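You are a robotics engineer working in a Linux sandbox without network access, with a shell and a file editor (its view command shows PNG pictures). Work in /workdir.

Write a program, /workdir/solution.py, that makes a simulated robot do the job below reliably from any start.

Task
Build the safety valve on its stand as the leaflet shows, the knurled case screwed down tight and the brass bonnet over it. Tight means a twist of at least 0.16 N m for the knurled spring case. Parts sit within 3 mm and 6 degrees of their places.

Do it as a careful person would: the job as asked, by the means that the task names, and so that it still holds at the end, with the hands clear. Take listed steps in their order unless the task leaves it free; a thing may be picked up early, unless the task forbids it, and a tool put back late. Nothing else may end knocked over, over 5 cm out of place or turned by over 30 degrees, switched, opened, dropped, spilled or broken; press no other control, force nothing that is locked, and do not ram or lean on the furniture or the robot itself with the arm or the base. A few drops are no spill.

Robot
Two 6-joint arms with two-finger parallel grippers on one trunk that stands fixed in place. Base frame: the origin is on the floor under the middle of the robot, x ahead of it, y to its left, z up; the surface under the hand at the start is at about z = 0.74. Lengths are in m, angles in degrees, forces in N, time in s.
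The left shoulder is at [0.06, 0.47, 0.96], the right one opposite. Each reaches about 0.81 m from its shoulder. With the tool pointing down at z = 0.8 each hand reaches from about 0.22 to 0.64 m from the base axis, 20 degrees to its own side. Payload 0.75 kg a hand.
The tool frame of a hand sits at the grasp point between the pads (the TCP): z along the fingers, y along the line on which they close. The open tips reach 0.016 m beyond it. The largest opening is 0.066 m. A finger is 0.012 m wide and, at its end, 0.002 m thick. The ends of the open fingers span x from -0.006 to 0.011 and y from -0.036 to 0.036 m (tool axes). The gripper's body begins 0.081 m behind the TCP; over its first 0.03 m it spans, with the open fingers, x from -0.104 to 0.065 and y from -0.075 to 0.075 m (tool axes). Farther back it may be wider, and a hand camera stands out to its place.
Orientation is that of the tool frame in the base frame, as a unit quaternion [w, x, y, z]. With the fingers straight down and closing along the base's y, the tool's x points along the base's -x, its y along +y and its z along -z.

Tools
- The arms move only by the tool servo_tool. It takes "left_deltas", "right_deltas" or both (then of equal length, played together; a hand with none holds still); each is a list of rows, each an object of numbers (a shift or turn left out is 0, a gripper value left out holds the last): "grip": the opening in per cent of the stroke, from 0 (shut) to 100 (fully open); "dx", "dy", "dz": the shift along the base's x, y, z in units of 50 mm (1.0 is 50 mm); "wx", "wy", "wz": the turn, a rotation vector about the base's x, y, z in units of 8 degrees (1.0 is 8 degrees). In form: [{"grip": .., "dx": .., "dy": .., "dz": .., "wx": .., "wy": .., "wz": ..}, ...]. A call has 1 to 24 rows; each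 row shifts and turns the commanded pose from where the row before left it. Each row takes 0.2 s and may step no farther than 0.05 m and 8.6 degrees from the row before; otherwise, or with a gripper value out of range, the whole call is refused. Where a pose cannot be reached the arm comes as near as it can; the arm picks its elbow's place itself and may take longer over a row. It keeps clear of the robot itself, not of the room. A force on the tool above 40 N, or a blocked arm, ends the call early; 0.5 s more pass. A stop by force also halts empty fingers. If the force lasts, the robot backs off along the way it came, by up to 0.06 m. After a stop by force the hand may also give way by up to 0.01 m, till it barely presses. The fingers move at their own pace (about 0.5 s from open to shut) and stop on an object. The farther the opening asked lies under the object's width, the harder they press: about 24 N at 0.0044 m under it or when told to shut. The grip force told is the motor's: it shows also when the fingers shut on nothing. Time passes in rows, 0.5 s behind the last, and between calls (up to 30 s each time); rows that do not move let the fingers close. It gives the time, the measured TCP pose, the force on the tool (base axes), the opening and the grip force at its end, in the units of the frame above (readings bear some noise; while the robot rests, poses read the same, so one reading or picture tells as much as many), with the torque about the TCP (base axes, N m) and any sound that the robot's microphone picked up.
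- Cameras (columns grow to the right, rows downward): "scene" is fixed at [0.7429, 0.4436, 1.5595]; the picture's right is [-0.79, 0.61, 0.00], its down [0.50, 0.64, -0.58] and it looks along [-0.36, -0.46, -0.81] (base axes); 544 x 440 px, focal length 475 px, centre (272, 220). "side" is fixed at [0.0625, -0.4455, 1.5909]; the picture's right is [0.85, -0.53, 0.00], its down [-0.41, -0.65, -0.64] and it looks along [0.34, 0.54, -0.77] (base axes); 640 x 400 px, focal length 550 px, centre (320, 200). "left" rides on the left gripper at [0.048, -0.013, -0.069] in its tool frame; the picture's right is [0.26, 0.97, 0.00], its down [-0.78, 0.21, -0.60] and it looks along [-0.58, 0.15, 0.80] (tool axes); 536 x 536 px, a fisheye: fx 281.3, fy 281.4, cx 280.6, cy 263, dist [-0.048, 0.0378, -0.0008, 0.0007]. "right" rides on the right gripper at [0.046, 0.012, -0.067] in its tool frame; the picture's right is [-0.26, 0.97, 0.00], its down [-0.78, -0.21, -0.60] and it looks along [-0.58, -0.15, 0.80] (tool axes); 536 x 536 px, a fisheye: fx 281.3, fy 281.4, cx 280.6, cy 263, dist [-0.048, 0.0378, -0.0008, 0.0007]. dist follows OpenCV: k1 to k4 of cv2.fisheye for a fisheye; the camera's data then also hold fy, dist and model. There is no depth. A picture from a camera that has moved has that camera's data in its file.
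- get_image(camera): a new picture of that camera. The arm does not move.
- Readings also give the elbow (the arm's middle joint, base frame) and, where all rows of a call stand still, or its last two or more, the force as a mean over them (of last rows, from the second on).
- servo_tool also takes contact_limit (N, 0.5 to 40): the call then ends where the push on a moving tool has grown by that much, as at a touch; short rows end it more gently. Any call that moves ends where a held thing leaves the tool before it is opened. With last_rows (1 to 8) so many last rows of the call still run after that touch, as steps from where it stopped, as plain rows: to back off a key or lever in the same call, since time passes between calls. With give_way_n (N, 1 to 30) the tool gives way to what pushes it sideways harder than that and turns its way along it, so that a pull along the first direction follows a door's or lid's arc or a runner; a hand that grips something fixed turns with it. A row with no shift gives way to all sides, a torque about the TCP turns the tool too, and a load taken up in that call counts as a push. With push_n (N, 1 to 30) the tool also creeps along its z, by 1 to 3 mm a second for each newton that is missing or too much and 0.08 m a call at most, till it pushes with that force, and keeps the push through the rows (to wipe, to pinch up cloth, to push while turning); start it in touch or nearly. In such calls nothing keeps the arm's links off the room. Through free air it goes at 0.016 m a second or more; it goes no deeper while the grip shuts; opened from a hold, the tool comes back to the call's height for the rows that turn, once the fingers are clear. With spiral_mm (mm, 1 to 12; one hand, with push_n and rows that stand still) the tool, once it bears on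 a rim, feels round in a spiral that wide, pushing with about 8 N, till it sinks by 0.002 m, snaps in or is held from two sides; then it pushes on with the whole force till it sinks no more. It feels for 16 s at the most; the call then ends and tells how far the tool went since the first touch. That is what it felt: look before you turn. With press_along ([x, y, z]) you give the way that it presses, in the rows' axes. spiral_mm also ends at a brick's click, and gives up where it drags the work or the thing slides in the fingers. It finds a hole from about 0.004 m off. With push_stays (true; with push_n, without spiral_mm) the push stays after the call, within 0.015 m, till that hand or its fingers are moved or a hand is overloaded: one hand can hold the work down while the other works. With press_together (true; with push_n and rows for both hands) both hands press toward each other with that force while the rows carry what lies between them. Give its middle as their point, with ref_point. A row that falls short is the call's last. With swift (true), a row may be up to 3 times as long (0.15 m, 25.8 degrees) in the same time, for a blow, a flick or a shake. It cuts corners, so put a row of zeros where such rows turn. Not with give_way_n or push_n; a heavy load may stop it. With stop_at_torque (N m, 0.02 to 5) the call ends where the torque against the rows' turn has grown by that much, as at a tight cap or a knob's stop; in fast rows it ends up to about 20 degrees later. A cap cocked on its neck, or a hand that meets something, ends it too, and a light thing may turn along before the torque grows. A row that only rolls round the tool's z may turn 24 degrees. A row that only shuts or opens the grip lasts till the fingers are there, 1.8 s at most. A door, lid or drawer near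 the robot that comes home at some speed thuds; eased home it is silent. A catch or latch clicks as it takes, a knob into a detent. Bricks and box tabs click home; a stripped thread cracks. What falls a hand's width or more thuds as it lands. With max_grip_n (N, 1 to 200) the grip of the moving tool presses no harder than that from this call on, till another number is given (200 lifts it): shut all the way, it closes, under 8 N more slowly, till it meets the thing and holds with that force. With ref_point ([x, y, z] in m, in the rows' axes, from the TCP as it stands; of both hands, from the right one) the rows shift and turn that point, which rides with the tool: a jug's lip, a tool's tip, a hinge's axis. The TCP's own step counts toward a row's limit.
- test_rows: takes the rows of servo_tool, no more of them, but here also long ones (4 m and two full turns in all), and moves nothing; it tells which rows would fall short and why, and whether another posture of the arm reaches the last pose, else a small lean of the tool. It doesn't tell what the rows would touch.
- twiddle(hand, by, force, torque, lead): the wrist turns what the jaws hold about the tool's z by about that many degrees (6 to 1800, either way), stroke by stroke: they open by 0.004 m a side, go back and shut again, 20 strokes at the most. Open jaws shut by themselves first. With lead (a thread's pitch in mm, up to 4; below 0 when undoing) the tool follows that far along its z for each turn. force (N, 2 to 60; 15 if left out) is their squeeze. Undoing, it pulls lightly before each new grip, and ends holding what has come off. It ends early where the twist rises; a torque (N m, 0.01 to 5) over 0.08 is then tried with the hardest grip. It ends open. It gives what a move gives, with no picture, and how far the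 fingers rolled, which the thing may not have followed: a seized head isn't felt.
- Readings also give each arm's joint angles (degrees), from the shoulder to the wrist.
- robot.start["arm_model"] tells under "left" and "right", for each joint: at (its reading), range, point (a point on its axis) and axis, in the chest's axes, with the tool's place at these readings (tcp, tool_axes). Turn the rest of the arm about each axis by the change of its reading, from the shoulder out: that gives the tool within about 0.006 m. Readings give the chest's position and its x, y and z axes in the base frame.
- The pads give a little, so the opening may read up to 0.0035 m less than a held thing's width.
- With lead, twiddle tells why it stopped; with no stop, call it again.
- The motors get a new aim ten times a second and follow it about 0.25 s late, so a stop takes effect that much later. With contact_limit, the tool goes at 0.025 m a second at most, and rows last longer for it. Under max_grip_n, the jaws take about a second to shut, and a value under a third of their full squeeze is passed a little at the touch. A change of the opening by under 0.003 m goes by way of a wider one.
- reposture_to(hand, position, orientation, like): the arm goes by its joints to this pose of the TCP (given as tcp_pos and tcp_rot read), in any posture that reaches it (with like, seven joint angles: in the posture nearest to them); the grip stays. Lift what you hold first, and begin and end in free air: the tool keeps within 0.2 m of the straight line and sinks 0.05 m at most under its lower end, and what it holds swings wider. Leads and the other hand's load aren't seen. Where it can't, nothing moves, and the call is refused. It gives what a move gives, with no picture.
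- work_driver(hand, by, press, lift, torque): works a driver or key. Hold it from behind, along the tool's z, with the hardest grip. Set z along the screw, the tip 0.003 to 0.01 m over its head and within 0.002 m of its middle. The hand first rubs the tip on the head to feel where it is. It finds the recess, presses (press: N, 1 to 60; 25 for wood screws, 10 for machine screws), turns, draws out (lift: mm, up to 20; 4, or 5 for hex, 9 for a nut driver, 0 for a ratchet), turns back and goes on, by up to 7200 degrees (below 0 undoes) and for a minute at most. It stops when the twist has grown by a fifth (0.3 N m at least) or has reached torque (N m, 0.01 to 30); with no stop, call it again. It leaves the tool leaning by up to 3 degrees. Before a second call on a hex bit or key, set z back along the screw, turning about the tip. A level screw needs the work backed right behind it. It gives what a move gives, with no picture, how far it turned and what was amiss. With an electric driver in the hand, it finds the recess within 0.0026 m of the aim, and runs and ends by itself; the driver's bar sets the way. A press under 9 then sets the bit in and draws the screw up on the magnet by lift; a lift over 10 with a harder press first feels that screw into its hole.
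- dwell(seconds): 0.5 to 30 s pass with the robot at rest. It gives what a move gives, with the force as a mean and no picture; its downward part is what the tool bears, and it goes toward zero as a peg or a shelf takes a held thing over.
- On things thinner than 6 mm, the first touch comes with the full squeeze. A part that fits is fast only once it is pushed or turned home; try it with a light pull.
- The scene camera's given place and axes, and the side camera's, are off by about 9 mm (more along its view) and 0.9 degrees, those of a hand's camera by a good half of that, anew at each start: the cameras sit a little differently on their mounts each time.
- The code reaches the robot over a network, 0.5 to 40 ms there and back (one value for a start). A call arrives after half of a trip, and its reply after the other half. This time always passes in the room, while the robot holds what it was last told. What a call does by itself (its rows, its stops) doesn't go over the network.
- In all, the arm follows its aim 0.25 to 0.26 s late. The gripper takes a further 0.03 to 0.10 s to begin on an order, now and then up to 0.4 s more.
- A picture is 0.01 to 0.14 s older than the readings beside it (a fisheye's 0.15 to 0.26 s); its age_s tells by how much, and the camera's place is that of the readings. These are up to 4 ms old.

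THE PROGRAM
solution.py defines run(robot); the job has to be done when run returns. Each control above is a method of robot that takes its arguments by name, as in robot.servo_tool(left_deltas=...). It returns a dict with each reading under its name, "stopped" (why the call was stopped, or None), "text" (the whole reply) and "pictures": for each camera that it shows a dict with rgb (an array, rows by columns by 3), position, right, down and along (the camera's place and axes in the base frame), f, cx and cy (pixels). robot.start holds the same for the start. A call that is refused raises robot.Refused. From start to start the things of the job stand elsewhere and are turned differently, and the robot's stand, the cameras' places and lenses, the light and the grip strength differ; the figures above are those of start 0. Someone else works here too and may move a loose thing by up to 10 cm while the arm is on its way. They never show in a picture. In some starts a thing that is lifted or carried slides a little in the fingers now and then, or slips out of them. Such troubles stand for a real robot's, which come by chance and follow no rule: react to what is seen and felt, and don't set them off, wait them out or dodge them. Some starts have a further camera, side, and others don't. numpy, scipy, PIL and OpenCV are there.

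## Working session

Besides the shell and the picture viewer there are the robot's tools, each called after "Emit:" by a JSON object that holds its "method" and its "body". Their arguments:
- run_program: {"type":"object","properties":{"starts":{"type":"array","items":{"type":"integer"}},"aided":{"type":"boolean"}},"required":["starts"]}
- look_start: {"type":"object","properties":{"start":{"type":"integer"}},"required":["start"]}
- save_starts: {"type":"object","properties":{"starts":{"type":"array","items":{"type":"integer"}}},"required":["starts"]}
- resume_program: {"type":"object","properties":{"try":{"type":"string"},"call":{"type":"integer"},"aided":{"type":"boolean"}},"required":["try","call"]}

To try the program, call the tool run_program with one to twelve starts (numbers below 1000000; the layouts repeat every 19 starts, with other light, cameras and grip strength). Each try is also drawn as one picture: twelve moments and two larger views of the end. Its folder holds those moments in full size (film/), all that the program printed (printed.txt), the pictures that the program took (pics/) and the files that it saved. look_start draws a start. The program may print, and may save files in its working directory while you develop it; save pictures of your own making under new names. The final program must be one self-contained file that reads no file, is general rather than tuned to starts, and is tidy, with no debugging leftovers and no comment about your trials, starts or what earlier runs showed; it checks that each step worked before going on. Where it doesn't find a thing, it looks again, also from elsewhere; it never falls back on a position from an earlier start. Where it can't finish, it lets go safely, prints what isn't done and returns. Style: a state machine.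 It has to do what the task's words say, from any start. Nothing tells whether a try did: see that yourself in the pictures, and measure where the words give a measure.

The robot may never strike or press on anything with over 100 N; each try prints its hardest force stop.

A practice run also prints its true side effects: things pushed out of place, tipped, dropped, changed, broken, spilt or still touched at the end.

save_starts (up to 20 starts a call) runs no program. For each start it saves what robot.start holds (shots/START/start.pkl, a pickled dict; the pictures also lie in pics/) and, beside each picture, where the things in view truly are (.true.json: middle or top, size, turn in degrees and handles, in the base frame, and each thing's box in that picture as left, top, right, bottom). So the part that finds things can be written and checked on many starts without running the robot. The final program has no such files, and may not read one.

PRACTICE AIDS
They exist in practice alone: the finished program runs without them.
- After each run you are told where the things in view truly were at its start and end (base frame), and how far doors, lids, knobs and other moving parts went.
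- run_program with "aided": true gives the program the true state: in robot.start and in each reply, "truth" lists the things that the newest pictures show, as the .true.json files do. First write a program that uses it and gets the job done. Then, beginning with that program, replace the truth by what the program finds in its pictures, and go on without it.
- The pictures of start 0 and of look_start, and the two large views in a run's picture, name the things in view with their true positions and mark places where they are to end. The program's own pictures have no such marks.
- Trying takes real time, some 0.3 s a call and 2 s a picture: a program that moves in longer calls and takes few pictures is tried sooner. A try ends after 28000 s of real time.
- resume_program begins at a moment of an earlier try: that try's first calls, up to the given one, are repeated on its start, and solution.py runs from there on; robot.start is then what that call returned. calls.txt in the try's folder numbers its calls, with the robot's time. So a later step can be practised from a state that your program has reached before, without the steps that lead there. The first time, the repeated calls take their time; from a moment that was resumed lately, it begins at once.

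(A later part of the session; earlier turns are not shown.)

```bash
cd /workdir; ls -la . dev tmp runs | head -120
```

```text
.:
total 40
drwxr-xr-x  8 agent agent 4096 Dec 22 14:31 .
drwxr-xr-x 22 root  root  4096 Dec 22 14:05 ..
drwxr-xr-x  2 agent agent 4096 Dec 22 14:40 dev
drwxr-xr-x  2 agent agent 4096 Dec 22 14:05 pics
drwxr-xr-x 12 agent agent 4096 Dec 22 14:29 runs
drwxr-xr-x 21 agent agent 4096 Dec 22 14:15 shots
-rw-r--r--  1 agent agent 3948 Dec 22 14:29 solution.py
drwxr-xr-x  3 agent agent 4096 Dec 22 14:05 start0
drwxr-xr-x  2 agent agent 4096 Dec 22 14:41 tmp

dev:
total 56
drwxr-xr-x 2 agent agent 4096 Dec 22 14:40 .
drwxr-xr-x 8 agent agent 4096 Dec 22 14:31 ..
-rw-r--r-- 1 agent agent 2762 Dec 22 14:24 base0.py
-rw-r--r-- 1 agent agent 1377 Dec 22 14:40 ds.py
-rw-r--r-- 1 agent agent 3236 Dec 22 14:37 fing.py
-rw-r--r-- 1 agent agent  808 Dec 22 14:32 ld.py
-rw-r--r-- 1 agent agent 1242 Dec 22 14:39 lib.py
-rw-r--r-- 1 agent agent 2681 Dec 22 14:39 p1_geom.py
-rw-r--r-- 1 agent agent 6256 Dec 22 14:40 p2_shapes.py
-rw-r--r-- 1 agent agent 7037 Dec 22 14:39 p3_view.py
-rw-r--r-- 1 agent agent  619 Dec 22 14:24 plot.py
-rw-r--r-- 1 agent agent 2287 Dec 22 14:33 vis0.py

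runs:
total 48
drwxr-xr-x 12 agent agent 4096 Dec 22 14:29 .
drwxr-xr-x  8 agent agent 4096 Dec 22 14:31 ..
drwxr-xr-x  3 agent agent 4096 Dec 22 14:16 002_start12
drwxr-xr-x  4 agent agent 4096 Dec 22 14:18 003_start0
drwxr-xr-x  4 agent agent 4096 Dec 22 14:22 004_start0
drwxr-xr-x  4 agent agent 4096 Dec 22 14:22 004_start1
drwxr-xr-x  4 agent agent 4096 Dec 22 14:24 005_start0
drwxr-xr-x  4 agent agent 4096 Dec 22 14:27 006_start0
drwxr-xr-x  4 agent agent 4096 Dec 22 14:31 007_start12
drwxr-xr-x  4 agent agent 4096 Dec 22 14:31 007_start16
drwxr-xr-x  4 agent agent 4096 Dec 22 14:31 007_start2
drwxr-xr-x  4 agent agent 4096 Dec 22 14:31 007_start6

tmp:
total 12080
drwxr-xr-x 2 agent agent    4096 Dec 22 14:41 .
drwxr-xr-x 8 agent agent    4096 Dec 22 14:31 ..
-rw-r--r-- 1 agent agent 1565129 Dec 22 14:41 a.png
-rw-r--r-- 1 agent agent 1987627 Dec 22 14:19 b.png
-rw-r--r-- 1 agent agent    1999 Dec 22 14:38 ba0.py
-rw-r--r-- 1 agent agent     831 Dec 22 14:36 f2.py
-rw-r--r-- 1 agent agent   17288 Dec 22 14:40 fits.pkl
-rw-r--r-- 1 agent agent   14932 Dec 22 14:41 fits2.pkl
-rw-r--r-- 1 agent agent    1615 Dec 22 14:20 k.py
-rw-r--r-- 1 agent agent     865 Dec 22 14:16 m.py
-rw-r--r-- 1 agent agent     779 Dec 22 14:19 mont.py
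-rw-r--r-- 1 agent agent    2026 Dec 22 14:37 mounts.pkl
-rw-r--r-- 1 agent agent  104774 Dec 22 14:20 o00.png
-rw-r--r-- 1 agent agent  129074 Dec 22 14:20 o01.png
-rw-r--r-- 1 agent agent  114360 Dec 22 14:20 o02.png
-rw-r--r-- 1 agent agent   91522 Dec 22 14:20 o03.png
-rw-r--r-- 1 agent agent  116188 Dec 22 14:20 o04.png
-rw-r--r-- 1 agent agent  125921 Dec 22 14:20 o05.png
-rw-r--r-- 1 agent agent  124722 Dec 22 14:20 o06.png
-rw-r--r-- 1 agent agent  107812 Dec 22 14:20 o07.png
-rw-r--r-- 1 agent agent  134254 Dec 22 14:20 o08.png
-rw-r--r-- 1 agent agent  118304 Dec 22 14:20 o09.png
-rw-r--r-- 1 agent agent  119477 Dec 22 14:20 o10.png
-rw-r--r-- 1 agent agent  115392 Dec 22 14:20 o11.png
-rw-r--r-- 1 agent agent  117530 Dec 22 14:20 o12.png
-rw-r--r-- 1 agent agent  115441 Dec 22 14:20 o13.png
-rw-r--r-- 1 agent agent  119602 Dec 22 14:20 o14.png
-rw-r--r-- 1 agent agent  110137 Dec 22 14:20 o15.png
-rw-r--r-- 1 agent agent  120282 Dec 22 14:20 o16.png
-rw-r--r-- 1 agent agent  122234 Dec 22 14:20 o17.png
-rw-r--r-- 1 agent agent  113889 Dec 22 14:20 o18.png
-rw-r--r-- 1 agent agent 2015553 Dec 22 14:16 sc0.png
-rw-r--r-- 1 agent agent 2057297 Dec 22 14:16 sc12.png
-rw-r--r-- 1 agent agent  340707 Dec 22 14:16 sc18.png
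-rw-r--r-- 1 agent agent 2042079 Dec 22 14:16 sc6.png
-rw-r--r-- 1 agent agent     579 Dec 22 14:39 t1.py
-rw-r--r-- 1 agent agent     796 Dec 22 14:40 t2.py
-rw-r--r-- 1 agent agent    2353 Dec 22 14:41 t3.py
-rw-r--r-- 1 agent agent    1915 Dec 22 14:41 t4.py
```

```bash
cd /workdir; cat dev/p1_geom.py dev/p2_shapes.py dev/p3_view.py
```

```text
"""Builds the safety valve on its stand: spindle, spring, collar, spring case, bonnet.

The hand cameras are the measuring instruments. Each is calibrated on its own fingers, each arm on
the stand, and every part is located by fitting its outline to the edges in the pictures.
"""
import cv2
import numpy as np
from scipy.optimize import least_squares
from scipy.spatial import ConvexHull
from scipy.spatial.transform import Rotation

MM = 1e-3
DEG = np.pi / 180
TABLE_Z = 0.74
UP = np.array([0.0, 0.0, 1.0])


# ---------------------------------------------------------------- geometry

def unit(v):
    return v / np.maximum(np.linalg.norm(v, axis=-1, keepdims=True), 1e-12)


def rot(vector):
    return cv2.Rodrigues(np.array(vector, float))[0]


def rot_vector(R):
    return Rotation.from_matrix(R).as_rotvec()


def rot_x(a):
    return rot([a, 0, 0])


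def rot_y(a):
    return rot([0, a, 0])


def rot_z(a):
    return rot([0, 0, a])


def rot_between(a, b):
    """The least rotation that takes the unit vector a to b."""
    axis = np.cross(a, b)
    if np.linalg.norm(axis) < 1e-9:
        axis = np.cross(a, np.roll(a, 1) * [1, -1, 2])
    return rot(unit(axis) * angle_between(a, b))


def angle_between(a, b):
    return np.arctan2(np.linalg.norm(np.cross(a, b)), np.dot(a, b))


def wrap(a):
    return (a + np.pi) % (2 * np.pi) - np.pi


def skew(v):
    return np.array([[0, -v[2], v[1]], [v[2], 0, -v[0]], [-v[1], v[0], 0]])


class Pose:
    """A rigid placement. Small changes of it are six numbers, shift and turn, in its own axes."""

    def __init__(self, p=(0, 0, 0), R=np.eye(3)):
        self.p, self.R = np.array(p, float), np.array(R, float)

    def __matmul__(self, other):
        return Pose(self.p + self.R @ other.p, self.R @ other.R)

    def __call__(self, points):
        return np.asarray(points) @ self.R.T + self.p

    @property
    def inv(self):
        return Pose(-self.p @ self.R, self.R.T)

    @property
    def axis(self):
        return self.R[:, 2]

    def shifted(self, shift):
        return Pose(self.p + shift, self.R)

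    def changed(self, change):
        return self @ Pose(change[:3], rot(change[3:]))

    def change_to(self, other):
        step = self.inv @ other
        return np.r_[step.p, rot_vector(step.R)]

    def adjoint(self):
        """Takes a small change in this frame's axes to the same change in its parent's."""
        return np.block([[self.R, skew(self.p) @ self.R], [np.zeros((3, 3)), self.R]])


def stiffness(shift, turn):
    """The information matrix of a pose known to these standard deviations."""
    return np.diag(1 / np.r_[np.broadcast_to(shift, 3), np.broadcast_to(turn, 3)] ** 2)


# ---------------------------------------------------------------- shapes

ANY_EDGE = (0.0, 0.0, 0.0)
TO_BRIGHT = (0.58, 0.58, 0.58)
TO_DARK = (-0.58, -0.58, -0.58)
TO_GREEN = (-0.41, 0.82, -0.41)
FROM_BROWN = (-0.71, 0.0, 0.71)


def edge_rows(points, tangents, cue):
    """Edge samples: place, direction, and the change of colour expected toward their right."""
    return np.hstack([points, np.broadcast_to(tangents, points.shape), np.broadcast_to(cue, points.shape)])


def circle(radius, height, cue=ANY_EDGE, centre=(0, 0), count=48):
    a = (np.arange(count) + 0.5) * 2 * np.pi / count
    points = np.c_[centre[0] + radius * np.cos(a), centre[1] + radius * np.sin(a), np.full(count, height)]
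    return edge_rows(points * MM, np.c_[-np.sin(a), np.cos(a), 0 * a], cue)


def line(start, end, cue=ANY_EDGE, spacing=3.0):
    start, end = np.array(start, float), np.array(end, float)
    count = max(2, round(np.linalg.norm(end - start) / spacing))
    share = (np.arange(count)[:, None] + 1) / (count + 1)
    return edge_rows((start + (end - start) * share) * MM, unit(end - start), cue)


def rectangle(x0, x1, y0, y1):
    corners = [(x0, y0), (x1, y0), (x1, y1), (x0, y1)]
    return list(zip(corners, corners[1:] + corners[:1]))


def slab_span(start, step, low, high):
    step = np.where(np.abs(step) < 1e-12, 1e-12, step)
    a, b = (low - start) / step, (high - start) / step
    return np.minimum(a, b), np.maximum(a, b)


class Solid:
    """Cylinders (radius, from, to) on the z axis and boxes (x0, x1, y0, y1, z0, z1), in mm."""

    def __init__(self, cylinders=(), boxes=()):
        self.cylinders = np.reshape(cylinders, (-1, 3)) * MM
        self.boxes = np.reshape(boxes, (-1, 3, 2)) * MM

    def hides(self, points, eye, grow=0.0):
        """Whether the solid lies between each point and the eye."""
        step = eye - points
        hidden = np.zeros(points.shape[:-1], bool)
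        a = np.maximum((step[..., :2] ** 2).sum(-1), 1e-12)
        nearest = -(points[..., :2] * step[..., :2]).sum(-1) / a
        miss = (points[..., :2] ** 2).sum(-1) - a * nearest ** 2
        for radius, low, high in self.cylinders:
            half = np.sqrt(np.maximum((radius + grow) ** 2 - miss, 0) / a)
            enter, leave = slab_span(points[..., 2], step[..., 2], low - grow, high + grow)
            hidden |= np.maximum(np.maximum(enter, nearest - half), 0) < np.minimum(np.minimum(leave, nearest + half), 1)
        for box in self.boxes:
            enter, leave = slab_span(points, step, box[:, 0] - grow, box[:, 1] + grow)
            hidden |= np.maximum(enter.max(-1), 0) < np.minimum(leave.min(-1), 1)
        return hidden

    def distance(self, points):
        gaps = [np.hypot(np.maximum(np.hypot(points[..., 0], points[..., 1]) - radius, 0),
                         np.maximum(np.maximum(low - points[..., 2], points[..., 2] - high), 0))
                for radius, low, high in self.cylinders]
        gaps += [np.linalg.norm(np.maximum(np.maximum(box[:, 0] - points, points - box[:, 1]), 0), axis=-1)
                 for box in self.boxes]
        return np.min(gaps, 0)

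    def box_edges(self, eye, cue):
        """The outline of the boxes against the table."""
        rows = []
        for (x0, x1), (y0, y1), (z0, z1) in self.boxes / MM:
            for a, b in rectangle(x0, x1, y0, y1):
                outward = unit(np.array([b[1] - a[1], a[0] - b[0]]))
                z = z0 if outward @ (eye[:2] / MM - a) > 0 else z1
                rows.append(line((*a, z), (*b, z), cue, 4.0))
        return np.vstack(rows)


class Fixture(Solid):
    """A plate that is fixed to the table, with the marks on top of it."""

    def __init__(self, box, marks, cylinders=()):
        super().__init__(cylinders, [box])
        self.marks = np.vstack(marks)

    def outline(self, eye):
        rows = np.vstack([self.box_edges(eye, TO_GREEN), self.marks])
        return rows[~self.hides(rows[:, :3], eye, -0.5 * MM)]


def make_stand(d):
    return Fixture((-d['px'], d['px'], -d['py'], d['py'], 0, 10),
                   [line((*a, d['lz']), (*b, d['lz']), TO_DARK) for a, b in rectangle(d['l0'], d['l1'], -d['ly'], d['ly'])]
                   + [circle(d['sr'], d['sz'], TO_DARK, (i * d['sx'], j * d['sy']), 12) for i in (-1, 1) for j in (-1, 1)]
                   + [circle(d['fr'], d['fz'], FROM_BROWN), circle(d['br'], d['bz'], ANY_EDGE, count=24), circle(d['hr'], d['hz'], TO_BRIGHT, count=20)],
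                   [(25, 10, 18), (d['fr'], d['fz']-3, d['fz']), (d['br'], d['fz'], min(d['bz'],d['hz']))])


def make_rack(d):
    return Fixture((-d['rx'], d['rx'], -d['ry'], d['ry'], 0, 14),
                   [circle(d['sr'], d['sz']+4, TO_DARK, (i * d['rsx'], -i * d['rsy']), 12) for i in (-1, 1)]
                   + [circle(d['rhr'], 14, TO_BRIGHT, (d['rhx'], 0), 16)])


class Fingers:
    """The two fingers at a given opening, in the tool frame."""
    TIP_Z = 0.016
    EDGES = np.vstack([line((14.65, 17.85, -20), (7.7, 2.8, 14.6), TO_BRIGHT, 1.6),
                       line((6.7, 0, 16), (-1.7, 0, 16), TO_BRIGHT, 1.2),
                       line((-2.6, 0.05, 15.5), (-22.7, 5.7, -40), TO_BRIGHT, 2.4)])
    PIECES = [ConvexHull(np.array(corners) * MM).equations for corners in (
        [(x, y, 16) for x in (-2.4, 7.4) for y in (0, 2.2)]
        + [(-28.5, 7, -56), (-28.5, 30, -56), (22, 33.5, -56), (27, 6, -56)],
        [(x, y, z) for x in (0, 30) for y in (4, 36) for z in (-35, -70)])]

    def __init__(self, width):
        self.half = width / 2

    def outline(self, eye):
        rows = self.EDGES + np.r_[0, self.half, np.zeros(7)]
        return np.vstack([rows, rows * [1, -1, 1, -1, 1, -1, 1, 1, 1]])

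    def hides(self, points, eye, grow=0.0):
        hidden = np.zeros(points.shape[:-1], bool)
        for side in (1, -1):
            start, end = (np.asarray(p) * [1, side, 1] - [0, self.half, 0] for p in (points, eye))
            for planes in self.PIECES:
                out, rate = start @ planes[:, :3].T + planes[:, 3] - grow, (end - start) @ planes[:, :3].T
                cross = -out / np.where(np.abs(rate) < 1e-12, 1e-12, rate)
                hidden |= np.where(rate < 0, cross, 0).max(-1) < np.where(rate >= 0, cross, 1).min(-1)
        return hidden


# ---------------------------------------------------------------- pictures

TABLE_COLOUR = np.array([0.33, 0.46, 0.37], np.float32)


class View:
    """A hand camera's picture, white-balanced on the table, and where it was taken from."""

    def __init__(self, picture):
        image = picture['rgb'].astype(np.float32) / 255
        coarse = cv2.blur(image, (5, 5))[::4, ::4].reshape(-1, 3)
        green = (coarse[:, 1] > 1.12 * coarse[:, 0]) & (coarse[:, 1] > 1.03 * coarse[:, 2]) & (coarse[:, 1] > 0.15)
        self.image = image * (TABLE_COLOUR / np.median(coarse[green], 0) if green.sum() > 200 else 1)
        self.focal = np.array([picture['f'], picture['fy']])
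        self.centre = np.array([picture['cx'], picture['cy']])
        self.lens = np.r_[1, picture['dist']][::-1]
        axes = np.array([picture['right'], picture['down'], picture['along']]).T
        self.camera = Pose(picture['position'], Rotation.from_matrix(axes).as_matrix())
        self.fingers, self.mount = None, None

    @property
    def tool(self):
        return self.camera @ self.mount.inv

    def pixels(self, points):
        """Where points given in the camera's frame fall in the picture."""
        off_axis = np.maximum(np.hypot(points[..., 0], points[..., 1]), 1e-9)
        angle = np.arctan2(off_axis, points[..., 2])
        return points[..., :2] * (angle * np.polyval(self.lens, angle ** 2) / off_axis)[..., None] * self.focal + self.centre

    def rays(self, pixels):
        flat = (pixels - self.centre) / self.focal
        angle = bent = np.maximum(np.linalg.norm(flat, axis=-1), 1e-9)
        for _ in range(6):
            angle = bent / np.polyval(self.lens, angle ** 2)
        return np.concatenate([flat * (np.sin(angle) / bent)[..., None], np.cos(angle)[..., None]], -1)

    def shows(self, pixels, margin=6):
        size = np.array(self.image.shape[1::-1])
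        return ((pixels > margin) & (pixels < size - 1 - margin)).all(-1) \
            & (np.linalg.norm(pixels - self.centre, axis=-1) < 1.07 * self.focal[0] - margin)

    def sample(self, pixels, image=None):
        pixels = pixels.astype(np.float32)
        return cv2.remap(self.image if image is None else image, pixels[..., 0], pixels[..., 1], cv2.INTER_LINEAR)

    def trace(self, rows, place):
        """Pixels and right-hand normals of edge samples of a body placed in the camera's frame."""
        pixels = self.pixels(place(rows[:, :3]))
        along = unit(self.pixels(place(rows[:, :3] + 1e-4 * rows[:, 3:6])) - pixels)
        return pixels, np.c_[-along[:, 1], along[:, 0]]

    def edges(self, pixels, normals, cues, reach):
        """The offset along each normal to the likeliest edge within reach, and its contrast."""
        steps = np.arange(-reach - 1.5, reach + 1.6, 0.5)
        spots = pixels[:, None] + steps[:, None] * normals[:, None]
        beside = normals[:, None, ::-1] * [1, -1]
        profile = sum(self.sample(spots + k * beside) for k in (-1, 0, 1)) / 3
        slope = (profile[:, 4:] + profile[:, 3:-1] - profile[:, 1:-3] - profile[:, :-4]) / 2
        light = profile[:, 3:-3].mean(-1) + 0.1
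        signed = np.maximum(np.einsum('nsc,nc->ns', slope, cues), 0)
        size = np.where(cues.any(1)[:, None], signed, np.linalg.norm(slope, axis=-1))
        before, here, after = size[:, :-2], size[:, 1:-1], size[:, 2:]
        peak = (here >= before) & (here > after)
        offset = steps[3:-3] + peak * 0.25 * (before - after) / np.minimum(before - 2 * here + after, -1e-9)
        contrast = peak * here / light
        best = np.argmax(np.sqrt(contrast) * np.exp(-(offset / reach) ** 2), 1)
        return offset[np.arange(len(best)), best], contrast[np.arange(len(best)), best]


class Fit:
    """A body's outline aligned with a picture's edges.

    place is the body's pose in the camera's frame, info what the picture tells about it, count the
    number of edge samples in sight and support the share of them that lie on an edge.
    """
    EDGE_NOISE = 0.8

    def __init__(self, view, body, expected, prior, reaches=(8, 6, 4, 3, 2, 2), blockers=(), start=None):
        self.place, self.info, self.count, self.support = start or expected, np.zeros((6, 6)), 0, 0.0
        for reach in reaches:
            rows = self.visible_edges(view, body, blockers)
            self.count = len(rows)
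            if self.count < 12:
                self.support = 0.0
                return
            pixels, normals = view.trace(rows, self.place)
            offset, contrast = view.edges(pixels, normals, rows[:, 6:], reach)
            trust = np.clip((contrast - 0.02) / 0.06, 0, 1)
            slopes = self.slopes(view, rows[:, :3], pixels, normals)
            pull, change = expected.change_to(self.place), np.zeros(6)
            for scale in np.geomspace(reach, max(0.6, reach / 4), 4):
                weight = trust / (1 + ((offset - slopes @ change) / scale) ** 2) ** 2 / self.EDGE_NOISE ** 2
                self.info = slopes.T * weight @ slopes
                change = np.linalg.solve(self.info + prior, slopes.T @ (weight * offset) - prior @ pull)
            self.place = self.place.changed(change)
            self.support = float(np.mean(trust * np.exp(-(offset - slopes @ change) ** 2 / 2)))

    def visible_edges(self, view, body, blockers):
        rows = body.outline(self.place.inv.p)
        points = self.place(rows[:, :3])
        seen = view.shows(view.pixels(points))
        for solid, place in blockers:
            if seen.any():
                seen[seen] = ~solid.hides(place.inv(points[seen]), place.inv.p, 0.8 * MM)
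        return rows[seen]

    def slopes(self, view, points, pixels, normals):
        moved = [view.pixels(self.place(points + 1e-5 * e)) - pixels for e in np.eye(3)]
        by_shift = np.einsum('knd,nd->nk', np.array(moved), normals) / 1e-5
        return np.hstack([by_shift, np.cross(points, by_shift)])


def find_mount(views, nominal):
    """The camera's true pose in the tool frame, from where the fingers stand in its pictures."""
    grid = np.stack(np.meshgrid(*[np.arange(-12, 12.1, 1.5)] * 2, np.arange(-30, 31, 2.5)), -1).reshape(-1, 3) * MM
    score = 0
    for view in views:
        rows = view.fingers.outline(None)[::2]
        normals = view.trace(rows, nominal.inv)[1]
        pixels = view.pixels(nominal.inv(rows[:, :3]) - grid[:, None])
        light = np.clip((view.image[..., 1] - 0.12) / 0.15, 0, 1)
        score = score + (view.sample(pixels + 4 * normals, light) - view.sample(pixels - 4 * normals, light)).mean(1)
    place = nominal.changed(np.r_[grid[score.argmax()], 0, 0, 0]).inv
    to_camera = place.adjoint()
    prior = to_camera.T @ stiffness(0.01, 0.15 * DEG) @ to_camera
    fits = [Fit(view, view.fingers, place, prior) for view in views]
    fits = [fit for fit in fits if fit.support > 0.5]
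    if not fits:
        return None
    pull = sum((fit.info + prior) @ place.change_to(fit.place) for fit in fits)
    return place.changed(np.linalg.solve(sum(fit.info for fit in fits) + prior, pull)).inv
```

```bash
cd /workdir; cat dev/lib.py dev/ds.py dev/base0.py tmp/t4.py; cat solution.py | head -150
```

```text
import glob,pickle,sys,time,json
for _f in sorted(glob.glob('/workdir/dev/p[0-9]*.py')): exec(compile(open(_f).read(),_f,'exec'))
np.set_printoptions(precision=2,suppress=True,linewidth=170)
def load(s): return pickle.load(open(f'/workdir/runs/007_start{s}/log.pkl','rb'))
def read_pose(r,h):
    q=r[h+'_tcp_rot'];return Pose(r[h+'_tcp_pos'],Rotation.from_quat(list(q[1:])+[q[0]]).as_matrix())
def overlay(v,items,sc=1.5,crop=None):
    im=cv2.resize(np.clip(v.image[...,::-1]*255,0,255).astype('u1'),None,fx=sc,fy=sc,interpolation=cv2.INTER_CUBIC)
    for body,place,bl in items:
        f=Fit(v,body,place,None,())
        rows=f.visible_edges(v,body,bl)
        for u in v.pixels(place(rows[:,:3])): cv2.circle(im,tuple((((u+.5)*sc-.5)*16).astype(int)),10,(255,0,255),-1,cv2.LINE_AA,4)
    if crop is not None:
        c,r=crop;c=(np.array(c)*sc).astype(int)+r;im=cv2.copyMakeBorder(im,r,r,r,r,0)[max(0,c[1]-r):c[1]+r,max(0,c[0]-r):c[0]+r]
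    return im
def tile(ims,cols,out='/workdir/tmp/a.png'):
    H=max(i.shape[0] for i in ims);W=max(i.shape[1] for i in ims);o=np.zeros(((len(ims)+cols-1)//cols*H,cols*W,3),'u1')
    for k,i in enumerate(ims): o[k//cols*H:k//cols*H+i.shape[0],k%cols*W:k%cols*W+i.shape[1]]=i
    cv2.imwrite(out,o)
exec(open('/workdir/dev/lib.py').read())
def views_of(s):
    L=load(s);out={}
    for h in('left','right'):
        E=[e for e in L if e['h']==h];V=[]
        for e in E:
            v=View(e['pic']);v.fingers=Fingers(e['r'][h+'_gripper_width']);v.read=read_pose(e['r'],h);v.r=e['r'];v.truth=e['truth'];V.append(v)
        m=find_mount([V[0],V[12],V[13]],V[0].read.inv@V[0].camera)
        for v in V: v.mount=m;v.camera=v.read@m
        out[h]=V
    return out
D0=dict(px=48,py=60,l0=-45.7,l1=-34.4,ly=37.7,lz=10.2,sr=4,sz=11.5,sx=37.5,sy=49.5,fr=29,fz=21.5,br=14.5,bz=36,hr=7.5,hz=36,rx=90,ry=32,rsx=80,rsy=22,rhr=7.5,rhx=55,ox=-21,oy=162)
class Bench:
    def __init__(s,d):
        s.parts=[(make_stand(d),Pose()),(make_rack(d),Pose(np.array([d['ox'],d['oy'],0])*MM))]
    def outline(s,eye):
        R=[]
        for b,p in s.parts:
            r=b.outline(p.inv(eye));r=r+np.r_[p.p,np.zeros(6)];R.append(r)
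        return np.vstack(R)
def coarse(v,B,guess):
    G=np.stack(np.meshgrid(np.arange(-60,60,3.),np.arange(-60,60,3.),np.arange(-20,21,5.)),-1).reshape(-1,3)*MM
    place=v.camera.inv@Pose(guess);f=Fit(v,B,place,None,());rows=B.parts[0][0].outline(place.inv.p)[::2]
    px,n=v.trace(rows,place);U=v.pixels(place(rows[:,:3]+G[:,None]))
    d=v.sample(U+3*n)-v.sample(U-3*n)
    sc=np.tanh((d*rows[:,6:]).sum(-1)/.1).mean(1)
    return Pose(guess+G[sc.argmax()])
import numpy as np, time, pickle
from scipy.spatial.transform import Rotation as Rot
np.set_printoptions(precision=3,suppress=True,linewidth=170)
def R_of(q): return Rot.from_quat([q[1],q[2],q[3],q[0]]).as_matrix()
def Rz(a): c,s=np.cos(a),np.sin(a); return np.array([[c,-s,0],[s,c,0],[0,0,1.]])
def Ry(a): c,s=np.cos(a),np.sin(a); return np.array([[c,0,s],[0,1.,0],[-s,0,c]])
def Rx(a): c,s=np.cos(a),np.sin(a); return np.array([[1.,0,0],[0,c,-s],[0,s,c]])
DOWN=np.diag([-1.,1,-1])
SH={'left':np.array([.06,.47,.96]),'right':np.array([.06,-.47,.96])}
SG={'left':np.array([-1,1,1,-1,1,-1.]),'right':np.ones(6)}
UP=np.array([.05955,0,.3]);FORE=.3;HAND=.1997
def fk(h,q,full=False):
    R1=Rz(q[0])@Ry(q[1]);e=SH[h]+R1@UP
    R2=R1@Ry(q[2]);w=e+R2[:,2]*FORE
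    R=R2@Rz(q[3])@Ry(q[4])@Rz(q[5])
    p=w+R[:,2]*HAND
    return (p,R,e) if full else (p,R)
def ik(h,p,R):
    w=p-R[:,2]*HAND-SH[h];q0=np.arctan2(w[1],w[0]);r=np.hypot(w[0],w[1]);d=np.hypot(r,w[2]);L=np.hypot(UP[0],UP[2]);k=np.arctan2(UP[0],UP[2])
    b=np.arccos(np.clip((d*d-L*L-FORE**2)/(2*L*FORE),-1,1))
    q1=np.arctan2(r,w[2])-np.arctan2(FORE*np.sin(b),L+FORE*np.cos(b))-k;q2=b+k
    M=(Rz(q0)@Ry(q1+q2)).T@R
    return np.array([q0,q1,q2,np.arctan2(M[1,2],M[0,2]),np.arccos(np.clip(M[2,2],-1,1)),np.arctan2(M[2,1],-M[2,0])])
def qread(h,r):
    q0=np.radians(np.array(r[h+'_joint angles'])[[0,1,3,4,5,6]])*SG[h]
    P=np.array(r[h+'_tcp_pos']);RR=R_of(r[h+'_tcp_rot']);E=np.array(r[h+'_elbow'])
    def f(q):
        p,R,e=fk(h,q,True)
        return np.r_[(p-P)/1e-4,Rot.from_matrix(R@RR.T).as_rotvec()/1e-3,(q-q0)/6e-4]
    J=np.array([(f(q0+1e-5*e)-f(q0))/1e-5 for e in np.eye(6)]).T
    return q0-np.linalg.lstsq(J,f(q0),rcond=None)[0]
class Arm:
    def __init__(s,robot,h):
        s.robot=robot;s.h=h;s.r=robot.start
        s.q=qread(h,s.r);s.cp,s.cR=fk(h,s.q)
    def rows(s,poses,grip=None,**kw):
        rows=[]
        for p,R in poses:
            d=(p-s.cp)/.05;w=Rot.from_matrix(R@s.cR.T).as_rotvec(degrees=True)/8
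            row=dict(dx=d[0],dy=d[1],dz=d[2],wx=w[0],wy=w[1],wz=w[2])
            if grip is not None: row['grip']=grip
            rows.append(row);s.cp,s.cR=p,R
        for i in range(0,len(rows),24):
            s.r=s.robot.servo_tool(**{s.h+'_deltas':rows[i:i+24]},**kw)
        s.q=qread(s.h,s.r);return s.r
    def goto(s,p,R,extra=0,**kw):
        p=np.array(p,float);w=Rot.from_matrix(R@s.cR.T).as_rotvec()
        n=int(max(1,np.ceil(np.linalg.norm(p-s.cp)/.025),np.ceil(np.linalg.norm(w)/.12)))
        return s.rows([(s.cp+(p-s.cp)*t,Rot.from_rotvec(w*t).as_matrix()@s.cR) for t in list(np.arange(1,n+1)/n)+[1]*extra],**kw)
    def gq(s,q,extra=0,**kw): return s.goto(*fk(s.h,q),extra=extra,**kw)
    def lag(s): return np.degrees(ik(s.h,s.cp,s.cR)-s.q)
exec(open('/workdir/dev/ds.py').read())
import base0 as b0
d,off,F=pickle.load(open('tmp/fits2.pkl','rb'));VV={s:views_of(s) for s in(2,6,12,16)}
def feats(q):
    a1=q[1]+.196;a2=q[1]+q[2];z=b0.fk('right',q)[1][:,2];rad=z[0]*np.cos(q[0])+z[1]*np.sin(q[0])
    return np.sin(a1),np.sin(a2),rad
def model(h,q,x,lag,mode):
    s1,s2,s3=feats(q);dq=x[:6].copy()
    if 'g' in mode: dq+=np.array([0,x[6]*(s1-.7+.5*s3),x[7]*(s2-1+.6*s3),0,x[8]*s3,0])
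    if 's' in mode: dq+=x[9:15]*(q-np.array([-.8 if h=='left' else .8,.7,1.,0,1.4,-.8 if h=='left' else .8]))
    if 'b' in mode: dq+=x[15:21]*lag
    if 'h' in mode: dq+=x[9:15]*np.sin(q)+x[21:27]*np.cos(q)
    return Pose(*b0.fk(h,q+dq))
for mode in('','g','gs','gb','gsb','ghb'):
  tot=[]
  for s in VV:
    O=[]
    for s_,h,i,p,R in F:
        if s_!=s: continue
        v=VV[s][h][i];q=b0.qread(h,v.r);qp=b0.qread(h,VV[s][h][i-1].r) if i else q
        O.append((h,q,Pose(np.array(p)*.9962,R).inv@v.mount.inv,np.tanh((q-qp)/.01),i))
    def f(z,raw=False):
        W=Pose([z[0],z[1],.74],rot_z(z[2]));r=[]
        for h,q,T,lag,i in O:
            x=z[3:36] if h=='left' else z[36:69]
            e=(model(h,q,x,lag,mode).changed(x[27:33])).change_to(W@T);r.append(e)
        r=np.array(r)
        if raw: return r
        sg=np.r_[[.05]*6,[.05]*3,[.03]*6,[.005]*6,[.03]*6,[.001]*3,[.004]*3]
        return np.r_[(r/np.r_[[.0005]*3,[.002]*3]).ravel(),z[3:36]/sg,z[36:]/sg]
    o=least_squares(f,np.r_[.4,0,0,np.zeros(66)],loss='soft_l1',x_scale=.01,max_nfev=15);r=f(o.x,True);tot.append(r)
    if mode in('g','gsb'):
        print(s,o.x[:2]*1000,o.x[2]/DEG)
        for x in(o.x[3:36],o.x[36:]): print('  ',x[:6]/DEG,x[6:9]/DEG,x[9:15]/DEG if 's' in mode else '',x[15:21]/DEG if 'b' in mode else '',x[27:30]*1000,x[30:]/DEG)
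  r=np.vstack(tot);print('MODE',mode,np.sqrt(np.mean(r**2,0))*np.r_[[1000]*3,[1/DEG]*3],np.median(np.abs(r),0)*np.r_[[1000]*3,[1/DEG]*3])
import numpy as np, time, pickle
from scipy.spatial.transform import Rotation as Rot
np.set_printoptions(precision=3,suppress=True,linewidth=170)
def R_of(q): return Rot.from_quat([q[1],q[2],q[3],q[0]]).as_matrix()
def Rz(a): c,s=np.cos(a),np.sin(a); return np.array([[c,-s,0],[s,c,0],[0,0,1.]])
def Ry(a): c,s=np.cos(a),np.sin(a); return np.array([[c,0,s],[0,1.,0],[-s,0,c]])
def Rx(a): c,s=np.cos(a),np.sin(a); return np.array([[1.,0,0],[0,c,-s],[0,s,c]])
DOWN=np.diag([-1.,1,-1])
SH={'left':np.array([.06,.47,.96]),'right':np.array([.06,-.47,.96])}
SG={'left':np.array([-1,1,1,-1,1,-1.]),'right':np.ones(6)}
UP=np.array([.05955,0,.3]);FORE=.3;HAND=.1997
def fk(h,q,full=False):
    R1=Rz(q[0])@Ry(q[1]);e=SH[h]+R1@UP
    R2=R1@Ry(q[2]);w=e+R2[:,2]*FORE
    R=R2@Rz(q[3])@Ry(q[4])@Rz(q[5])
    p=w+R[:,2]*HAND
    return (p,R,e) if full else (p,R)
def ik(h,p,R):
    w=p-R[:,2]*HAND-SH[h];q0=np.arctan2(w[1],w[0]);r=np.hypot(w[0],w[1]);d=np.hypot(r,w[2]);L=np.hypot(UP[0],UP[2]);k=np.arctan2(UP[0],UP[2])
    b=np.arccos(np.clip((d*d-L*L-FORE**2)/(2*L*FORE),-1,1))
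    q1=np.arctan2(r,w[2])-np.arctan2(FORE*np.sin(b),L+FORE*np.cos(b))-k;q2=b+k
    M=(Rz(q0)@Ry(q1+q2)).T@R
    return np.array([q0,q1,q2,np.arctan2(M[1,2],M[0,2]),np.arccos(np.clip(M[2,2],-1,1)),np.arctan2(M[2,1],-M[2,0])])
def qread(h,r):
    q0=np.radians(np.array(r[h+'_joint angles'])[[0,1,3,4,5,6]])*SG[h]
    P=np.array(r[h+'_tcp_pos']);RR=R_of(r[h+'_tcp_rot']);E=np.array(r[h+'_elbow'])
    def f(q):
        p,R,e=fk(h,q,True)
        return np.r_[(p-P)/1e-4,Rot.from_matrix(R@RR.T).as_rotvec()/1e-3,(q-q0)/6e-4]
    J=np.array([(f(q0+1e-5*e)-f(q0))/1e-5 for e in np.eye(6)]).T
    return q0-np.linalg.lstsq(J,f(q0),rcond=None)[0]
class Arm:
    def __init__(s,robot,h):
        s.robot=robot;s.h=h;s.r=robot.start
        s.q=qread(h,s.r);s.cp,s.cR=fk(h,s.q)
    def rows(s,poses,grip=None,**kw):
        rows=[]
        for p,R in poses:
            d=(p-s.cp)/.05;w=Rot.from_matrix(R@s.cR.T).as_rotvec(degrees=True)/8
            row=dict(dx=d[0],dy=d[1],dz=d[2],wx=w[0],wy=w[1],wz=w[2])
            if grip is not None: row['grip']=grip
            rows.append(row);s.cp,s.cR=p,R
        for i in range(0,len(rows),24):
            s.r=s.robot.servo_tool(**{s.h+'_deltas':rows[i:i+24]},**kw)
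        s.q=qread(s.h,s.r);return s.r
    def goto(s,p,R,extra=0,**kw):
        p=np.array(p,float);w=Rot.from_matrix(R@s.cR.T).as_rotvec()
        n=int(max(1,np.ceil(np.linalg.norm(p-s.cp)/.025),np.ceil(np.linalg.norm(w)/.12)))
        return s.rows([(s.cp+(p-s.cp)*t,Rot.from_rotvec(w*t).as_matrix()@s.cR) for t in list(np.arange(1,n+1)/n)+[1]*extra],**kw)
    def gq(s,q,extra=0,**kw): return s.goto(*fk(s.h,q),extra=extra,**kw)
    def lag(s): return np.degrees(ik(s.h,s.cp,s.cR)-s.q)
def pose(h,x,y,z,yaw=0,pitch=0):
    az=np.arctan2(y-SH[h][1],x-SH[h][0])
    return np.array([x,y,z]),Rz(az+np.radians(yaw))@Ry(-np.radians(pitch))@DOWN
def run(robot):
    log=[]
    arms={h:Arm(robot,h) for h in SH}
    def park(h):
        s=1 if h=='left' else -1
        arms[h].goto(*pose(h,.33,.33*s,1.0))
    def pic(a):
        a.r=robot.dwell(seconds=.5)
        r=robot.get_image(camera=a.h)
        log.append(dict(h=a.h,r={k:v for k,v in a.r.items() if k not in('pictures','text')},pic=r['pictures'][a.h],truth=r.get('truth')))
    for h in SH: park(h)
    for h in SH:
        a=arms[h];s=1 if h=='left' else -1
        for x,y,z,yaw,pitch in [(.36,.05,.95,30,0),(.40,.05,.90,0,0),(.38,.03,.86,45,0),(.34,.0,.88,80,0),(.42,.1,.87,-30,0),(.42,.0,.88,0,20),(.44,-.03,.86,20,30),(.32,.03,.86,45,10),(.38,.04,.85,20,0),(.3,.12,.9,45,0),(.44,.15,.9,-20,0),(.38,.03,.92,45,0)]:
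            a.goto(*pose(h,x,y*s,z,yaw*s,pitch));pic(a)
        a.goto(*pose(h,.42,-.3 if h=='right' else .2,.86,0,0))
        for g in (100,75,50,25,0):
            a.rows([(a.cp,a.cR)],grip=g);pic(a)
        a.rows([(a.cp,a.cR)],grip=100)
        park(h)
    pickle.dump(log,open('log.pkl','wb'))
```

```bash
cd /workdir; sed -i '2i import sys;sys.path.insert(0,"/workdir/dev")' tmp/t4.py; time python3 tmp/t4.py
```

```text
MODE  [0.511 0.734 0.458 0.418 0.371 0.192] [0.281 0.334 0.244 0.089 0.098 0.044]
2 [360.376  22.349] -0.034245315802663705
   [-0.725  0.062 -0.76   1.495 -1.186 -0.567] [-0.006  0.027 -0.018]   [ 0.459 -0.962  3.838] [-0.593 -0.473 -0.467]
   [-0.899  0.316  0.068  0.154  0.682  0.753] [ 0.051  0.012 -0.057]   [-1.922  0.454 -3.157] [0.164 0.404 0.605]
6 [405.335 -71.124] 0.6776460656834372
   [ 0.044  0.359 -0.221  1.821  1.532 -2.661] [-0.084 -0.062  0.238]   [0.542 0.138 0.561] [ 0.013 -0.13  -0.012]
   [ 1.241  0.313 -0.214 -1.412 -1.429  2.189] [-0.033  0.192 -0.147]   [ 0.81  -0.131 -0.221] [ 0.111 -0.267  0.199]
12 [401.894  24.356] 0.4219528306015303
   [0.19  0.306 0.362 0.033 0.598 0.041] [-0.033 -0.031 -0.009]   [ 0.023 -0.553 -4.281] [-0.106  0.351  0.036]
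   [-0.455 -0.08   0.32   1.006  0.387  0.469] [-0.043 -0.029 -0.004]   [ 2.469 -1.461 -2.543] [-0.544  0.373  0.44 ]
16 [405.343  23.877] -0.3173409664856682
   [-0.733  0.041  0.534  1.67  -1.701 -0.477] [-0.095 -0.144  0.259]   [ 0.641 -0.097 -0.303] [ 0.109 -0.158 -0.003]
   [ 0.233  0.501 -0.869 -1.221  1.3   -0.139] [-0.124 -0.195  0.147]   [ 0.965  0.281 -0.289] [-0.145 -0.147 -0.001]
MODE g [0.503 0.734 0.451 0.417 0.372 0.193] [0.263 0.315 0.241 0.081 0.097 0.044]
MODE gs [0.764 0.771 0.441 0.316 0.339 0.167] [0.282 0.261 0.213 0.078 0.128 0.05 ]
MODE gb [0.583 0.85  0.433 0.406 0.38  0.184] [0.257 0.291 0.174 0.07  0.103 0.045]
2 [361.775  22.771] 0.14701045677996813
   [-0.193 -0.083 -0.68   1.127 -0.927 -0.256] [-0.057  0.02  -0.009] [ 0.056 -0.052 -0.075 -0.001  0.091 -0.075] [ 0.03   0.028 -0.015 -0.047 -0.09  -0.035] [ 0.49  -3.209  4.704] [-0.597 -0.707 -0.225]
   [-0.986  0.269  0.202  0.081  0.554  0.548] [ 0.037  0.006 -0.014] [-0.129 -0.041  0.015 -0.001 -0.014 -0.181] [0.053 0.018 0.008 0.016 0.066 0.109] [-3.523  1.861 -3.492] [0.088 0.471 0.467]
6 [406.174 -70.336] 0.5740017734390499
   [ 0.234  0.194  0.239  1.632  1.078 -1.305] [ 0.133 -0.035 -0.095] [-0.037 -0.073  0.084  0.084  0.057 -0.004] [ 0.042 -0.03  -0.02   0.044 -0.025  0.011] [-0.02   0.237 -0.288] [-0.159 -0.086 -1.038]
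   [ 1.174  0.653 -0.676 -1.28  -1.313  1.339] [ 0.11   0.09  -0.049] [0.102 0.011 0.162 0.018 0.095 0.058] [-0.021  0.073 -0.011 -0.042  0.022 -0.056] [ 0.511 -0.178 -2.045] [ 0.18  -0.325  1.067]
12 [401.495  27.188] 0.359917497801186
   [ 0.392  0.085  0.495 -0.026  1.118  0.219] [-0.044 -0.06  -0.085] [-0.08  -0.109  0.062  0.059  0.128  0.057] [-0.008 -0.011 -0.01   0.091  0.004 -0.011] [ 0.531 -0.398 -3.019] [0.084 0.011 0.15 ]
   [-0.66  -0.242  0.324  2.329  0.678  0.257] [0.005 0.029 0.059] [-0.231 -0.008 -0.095 -0.003 -0.049 -0.222] [-0.021 -0.019  0.022 -0.119  0.094  0.102] [ 0.533 -0.206 -0.826] [-0.841  0.255  0.142]
16 [405.879  22.996] -0.4055463638016415
   [-0.734  0.17   0.227  1.668 -1.576 -0.413] [0.158 0.069 0.048] [ 0.131 -0.155  0.218  0.389  0.013  0.073] [ 0.011  0.011  0.011 -0.011  0.02  -0.036] [ 0.222 -0.127 -0.298] [ 0.117 -0.149 -0.025]
   [ 0.1    0.354 -0.629 -1.167  1.205 -0.132] [-0.031 -0.257  0.147] [0.373 0.102 0.127 0.306 0.116 0.015] [-0.007 -0.027 -0.017 -0.018 -0.047 -0.   ] [ 0.58   0.164 -0.218] [-0.097 -0.176 -0.001]
MODE gsb [0.739 0.736 0.539 0.202 0.251 0.102] [0.256 0.273 0.153 0.069 0.065 0.04 ]
MODE ghb [0.535 0.553 0.358 0.154 0.232 0.099] [0.295 0.308 0.184 0.072 0.113 0.057]
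real	0m48.461s
user	1m13.512s
sys	0m0.614s
```

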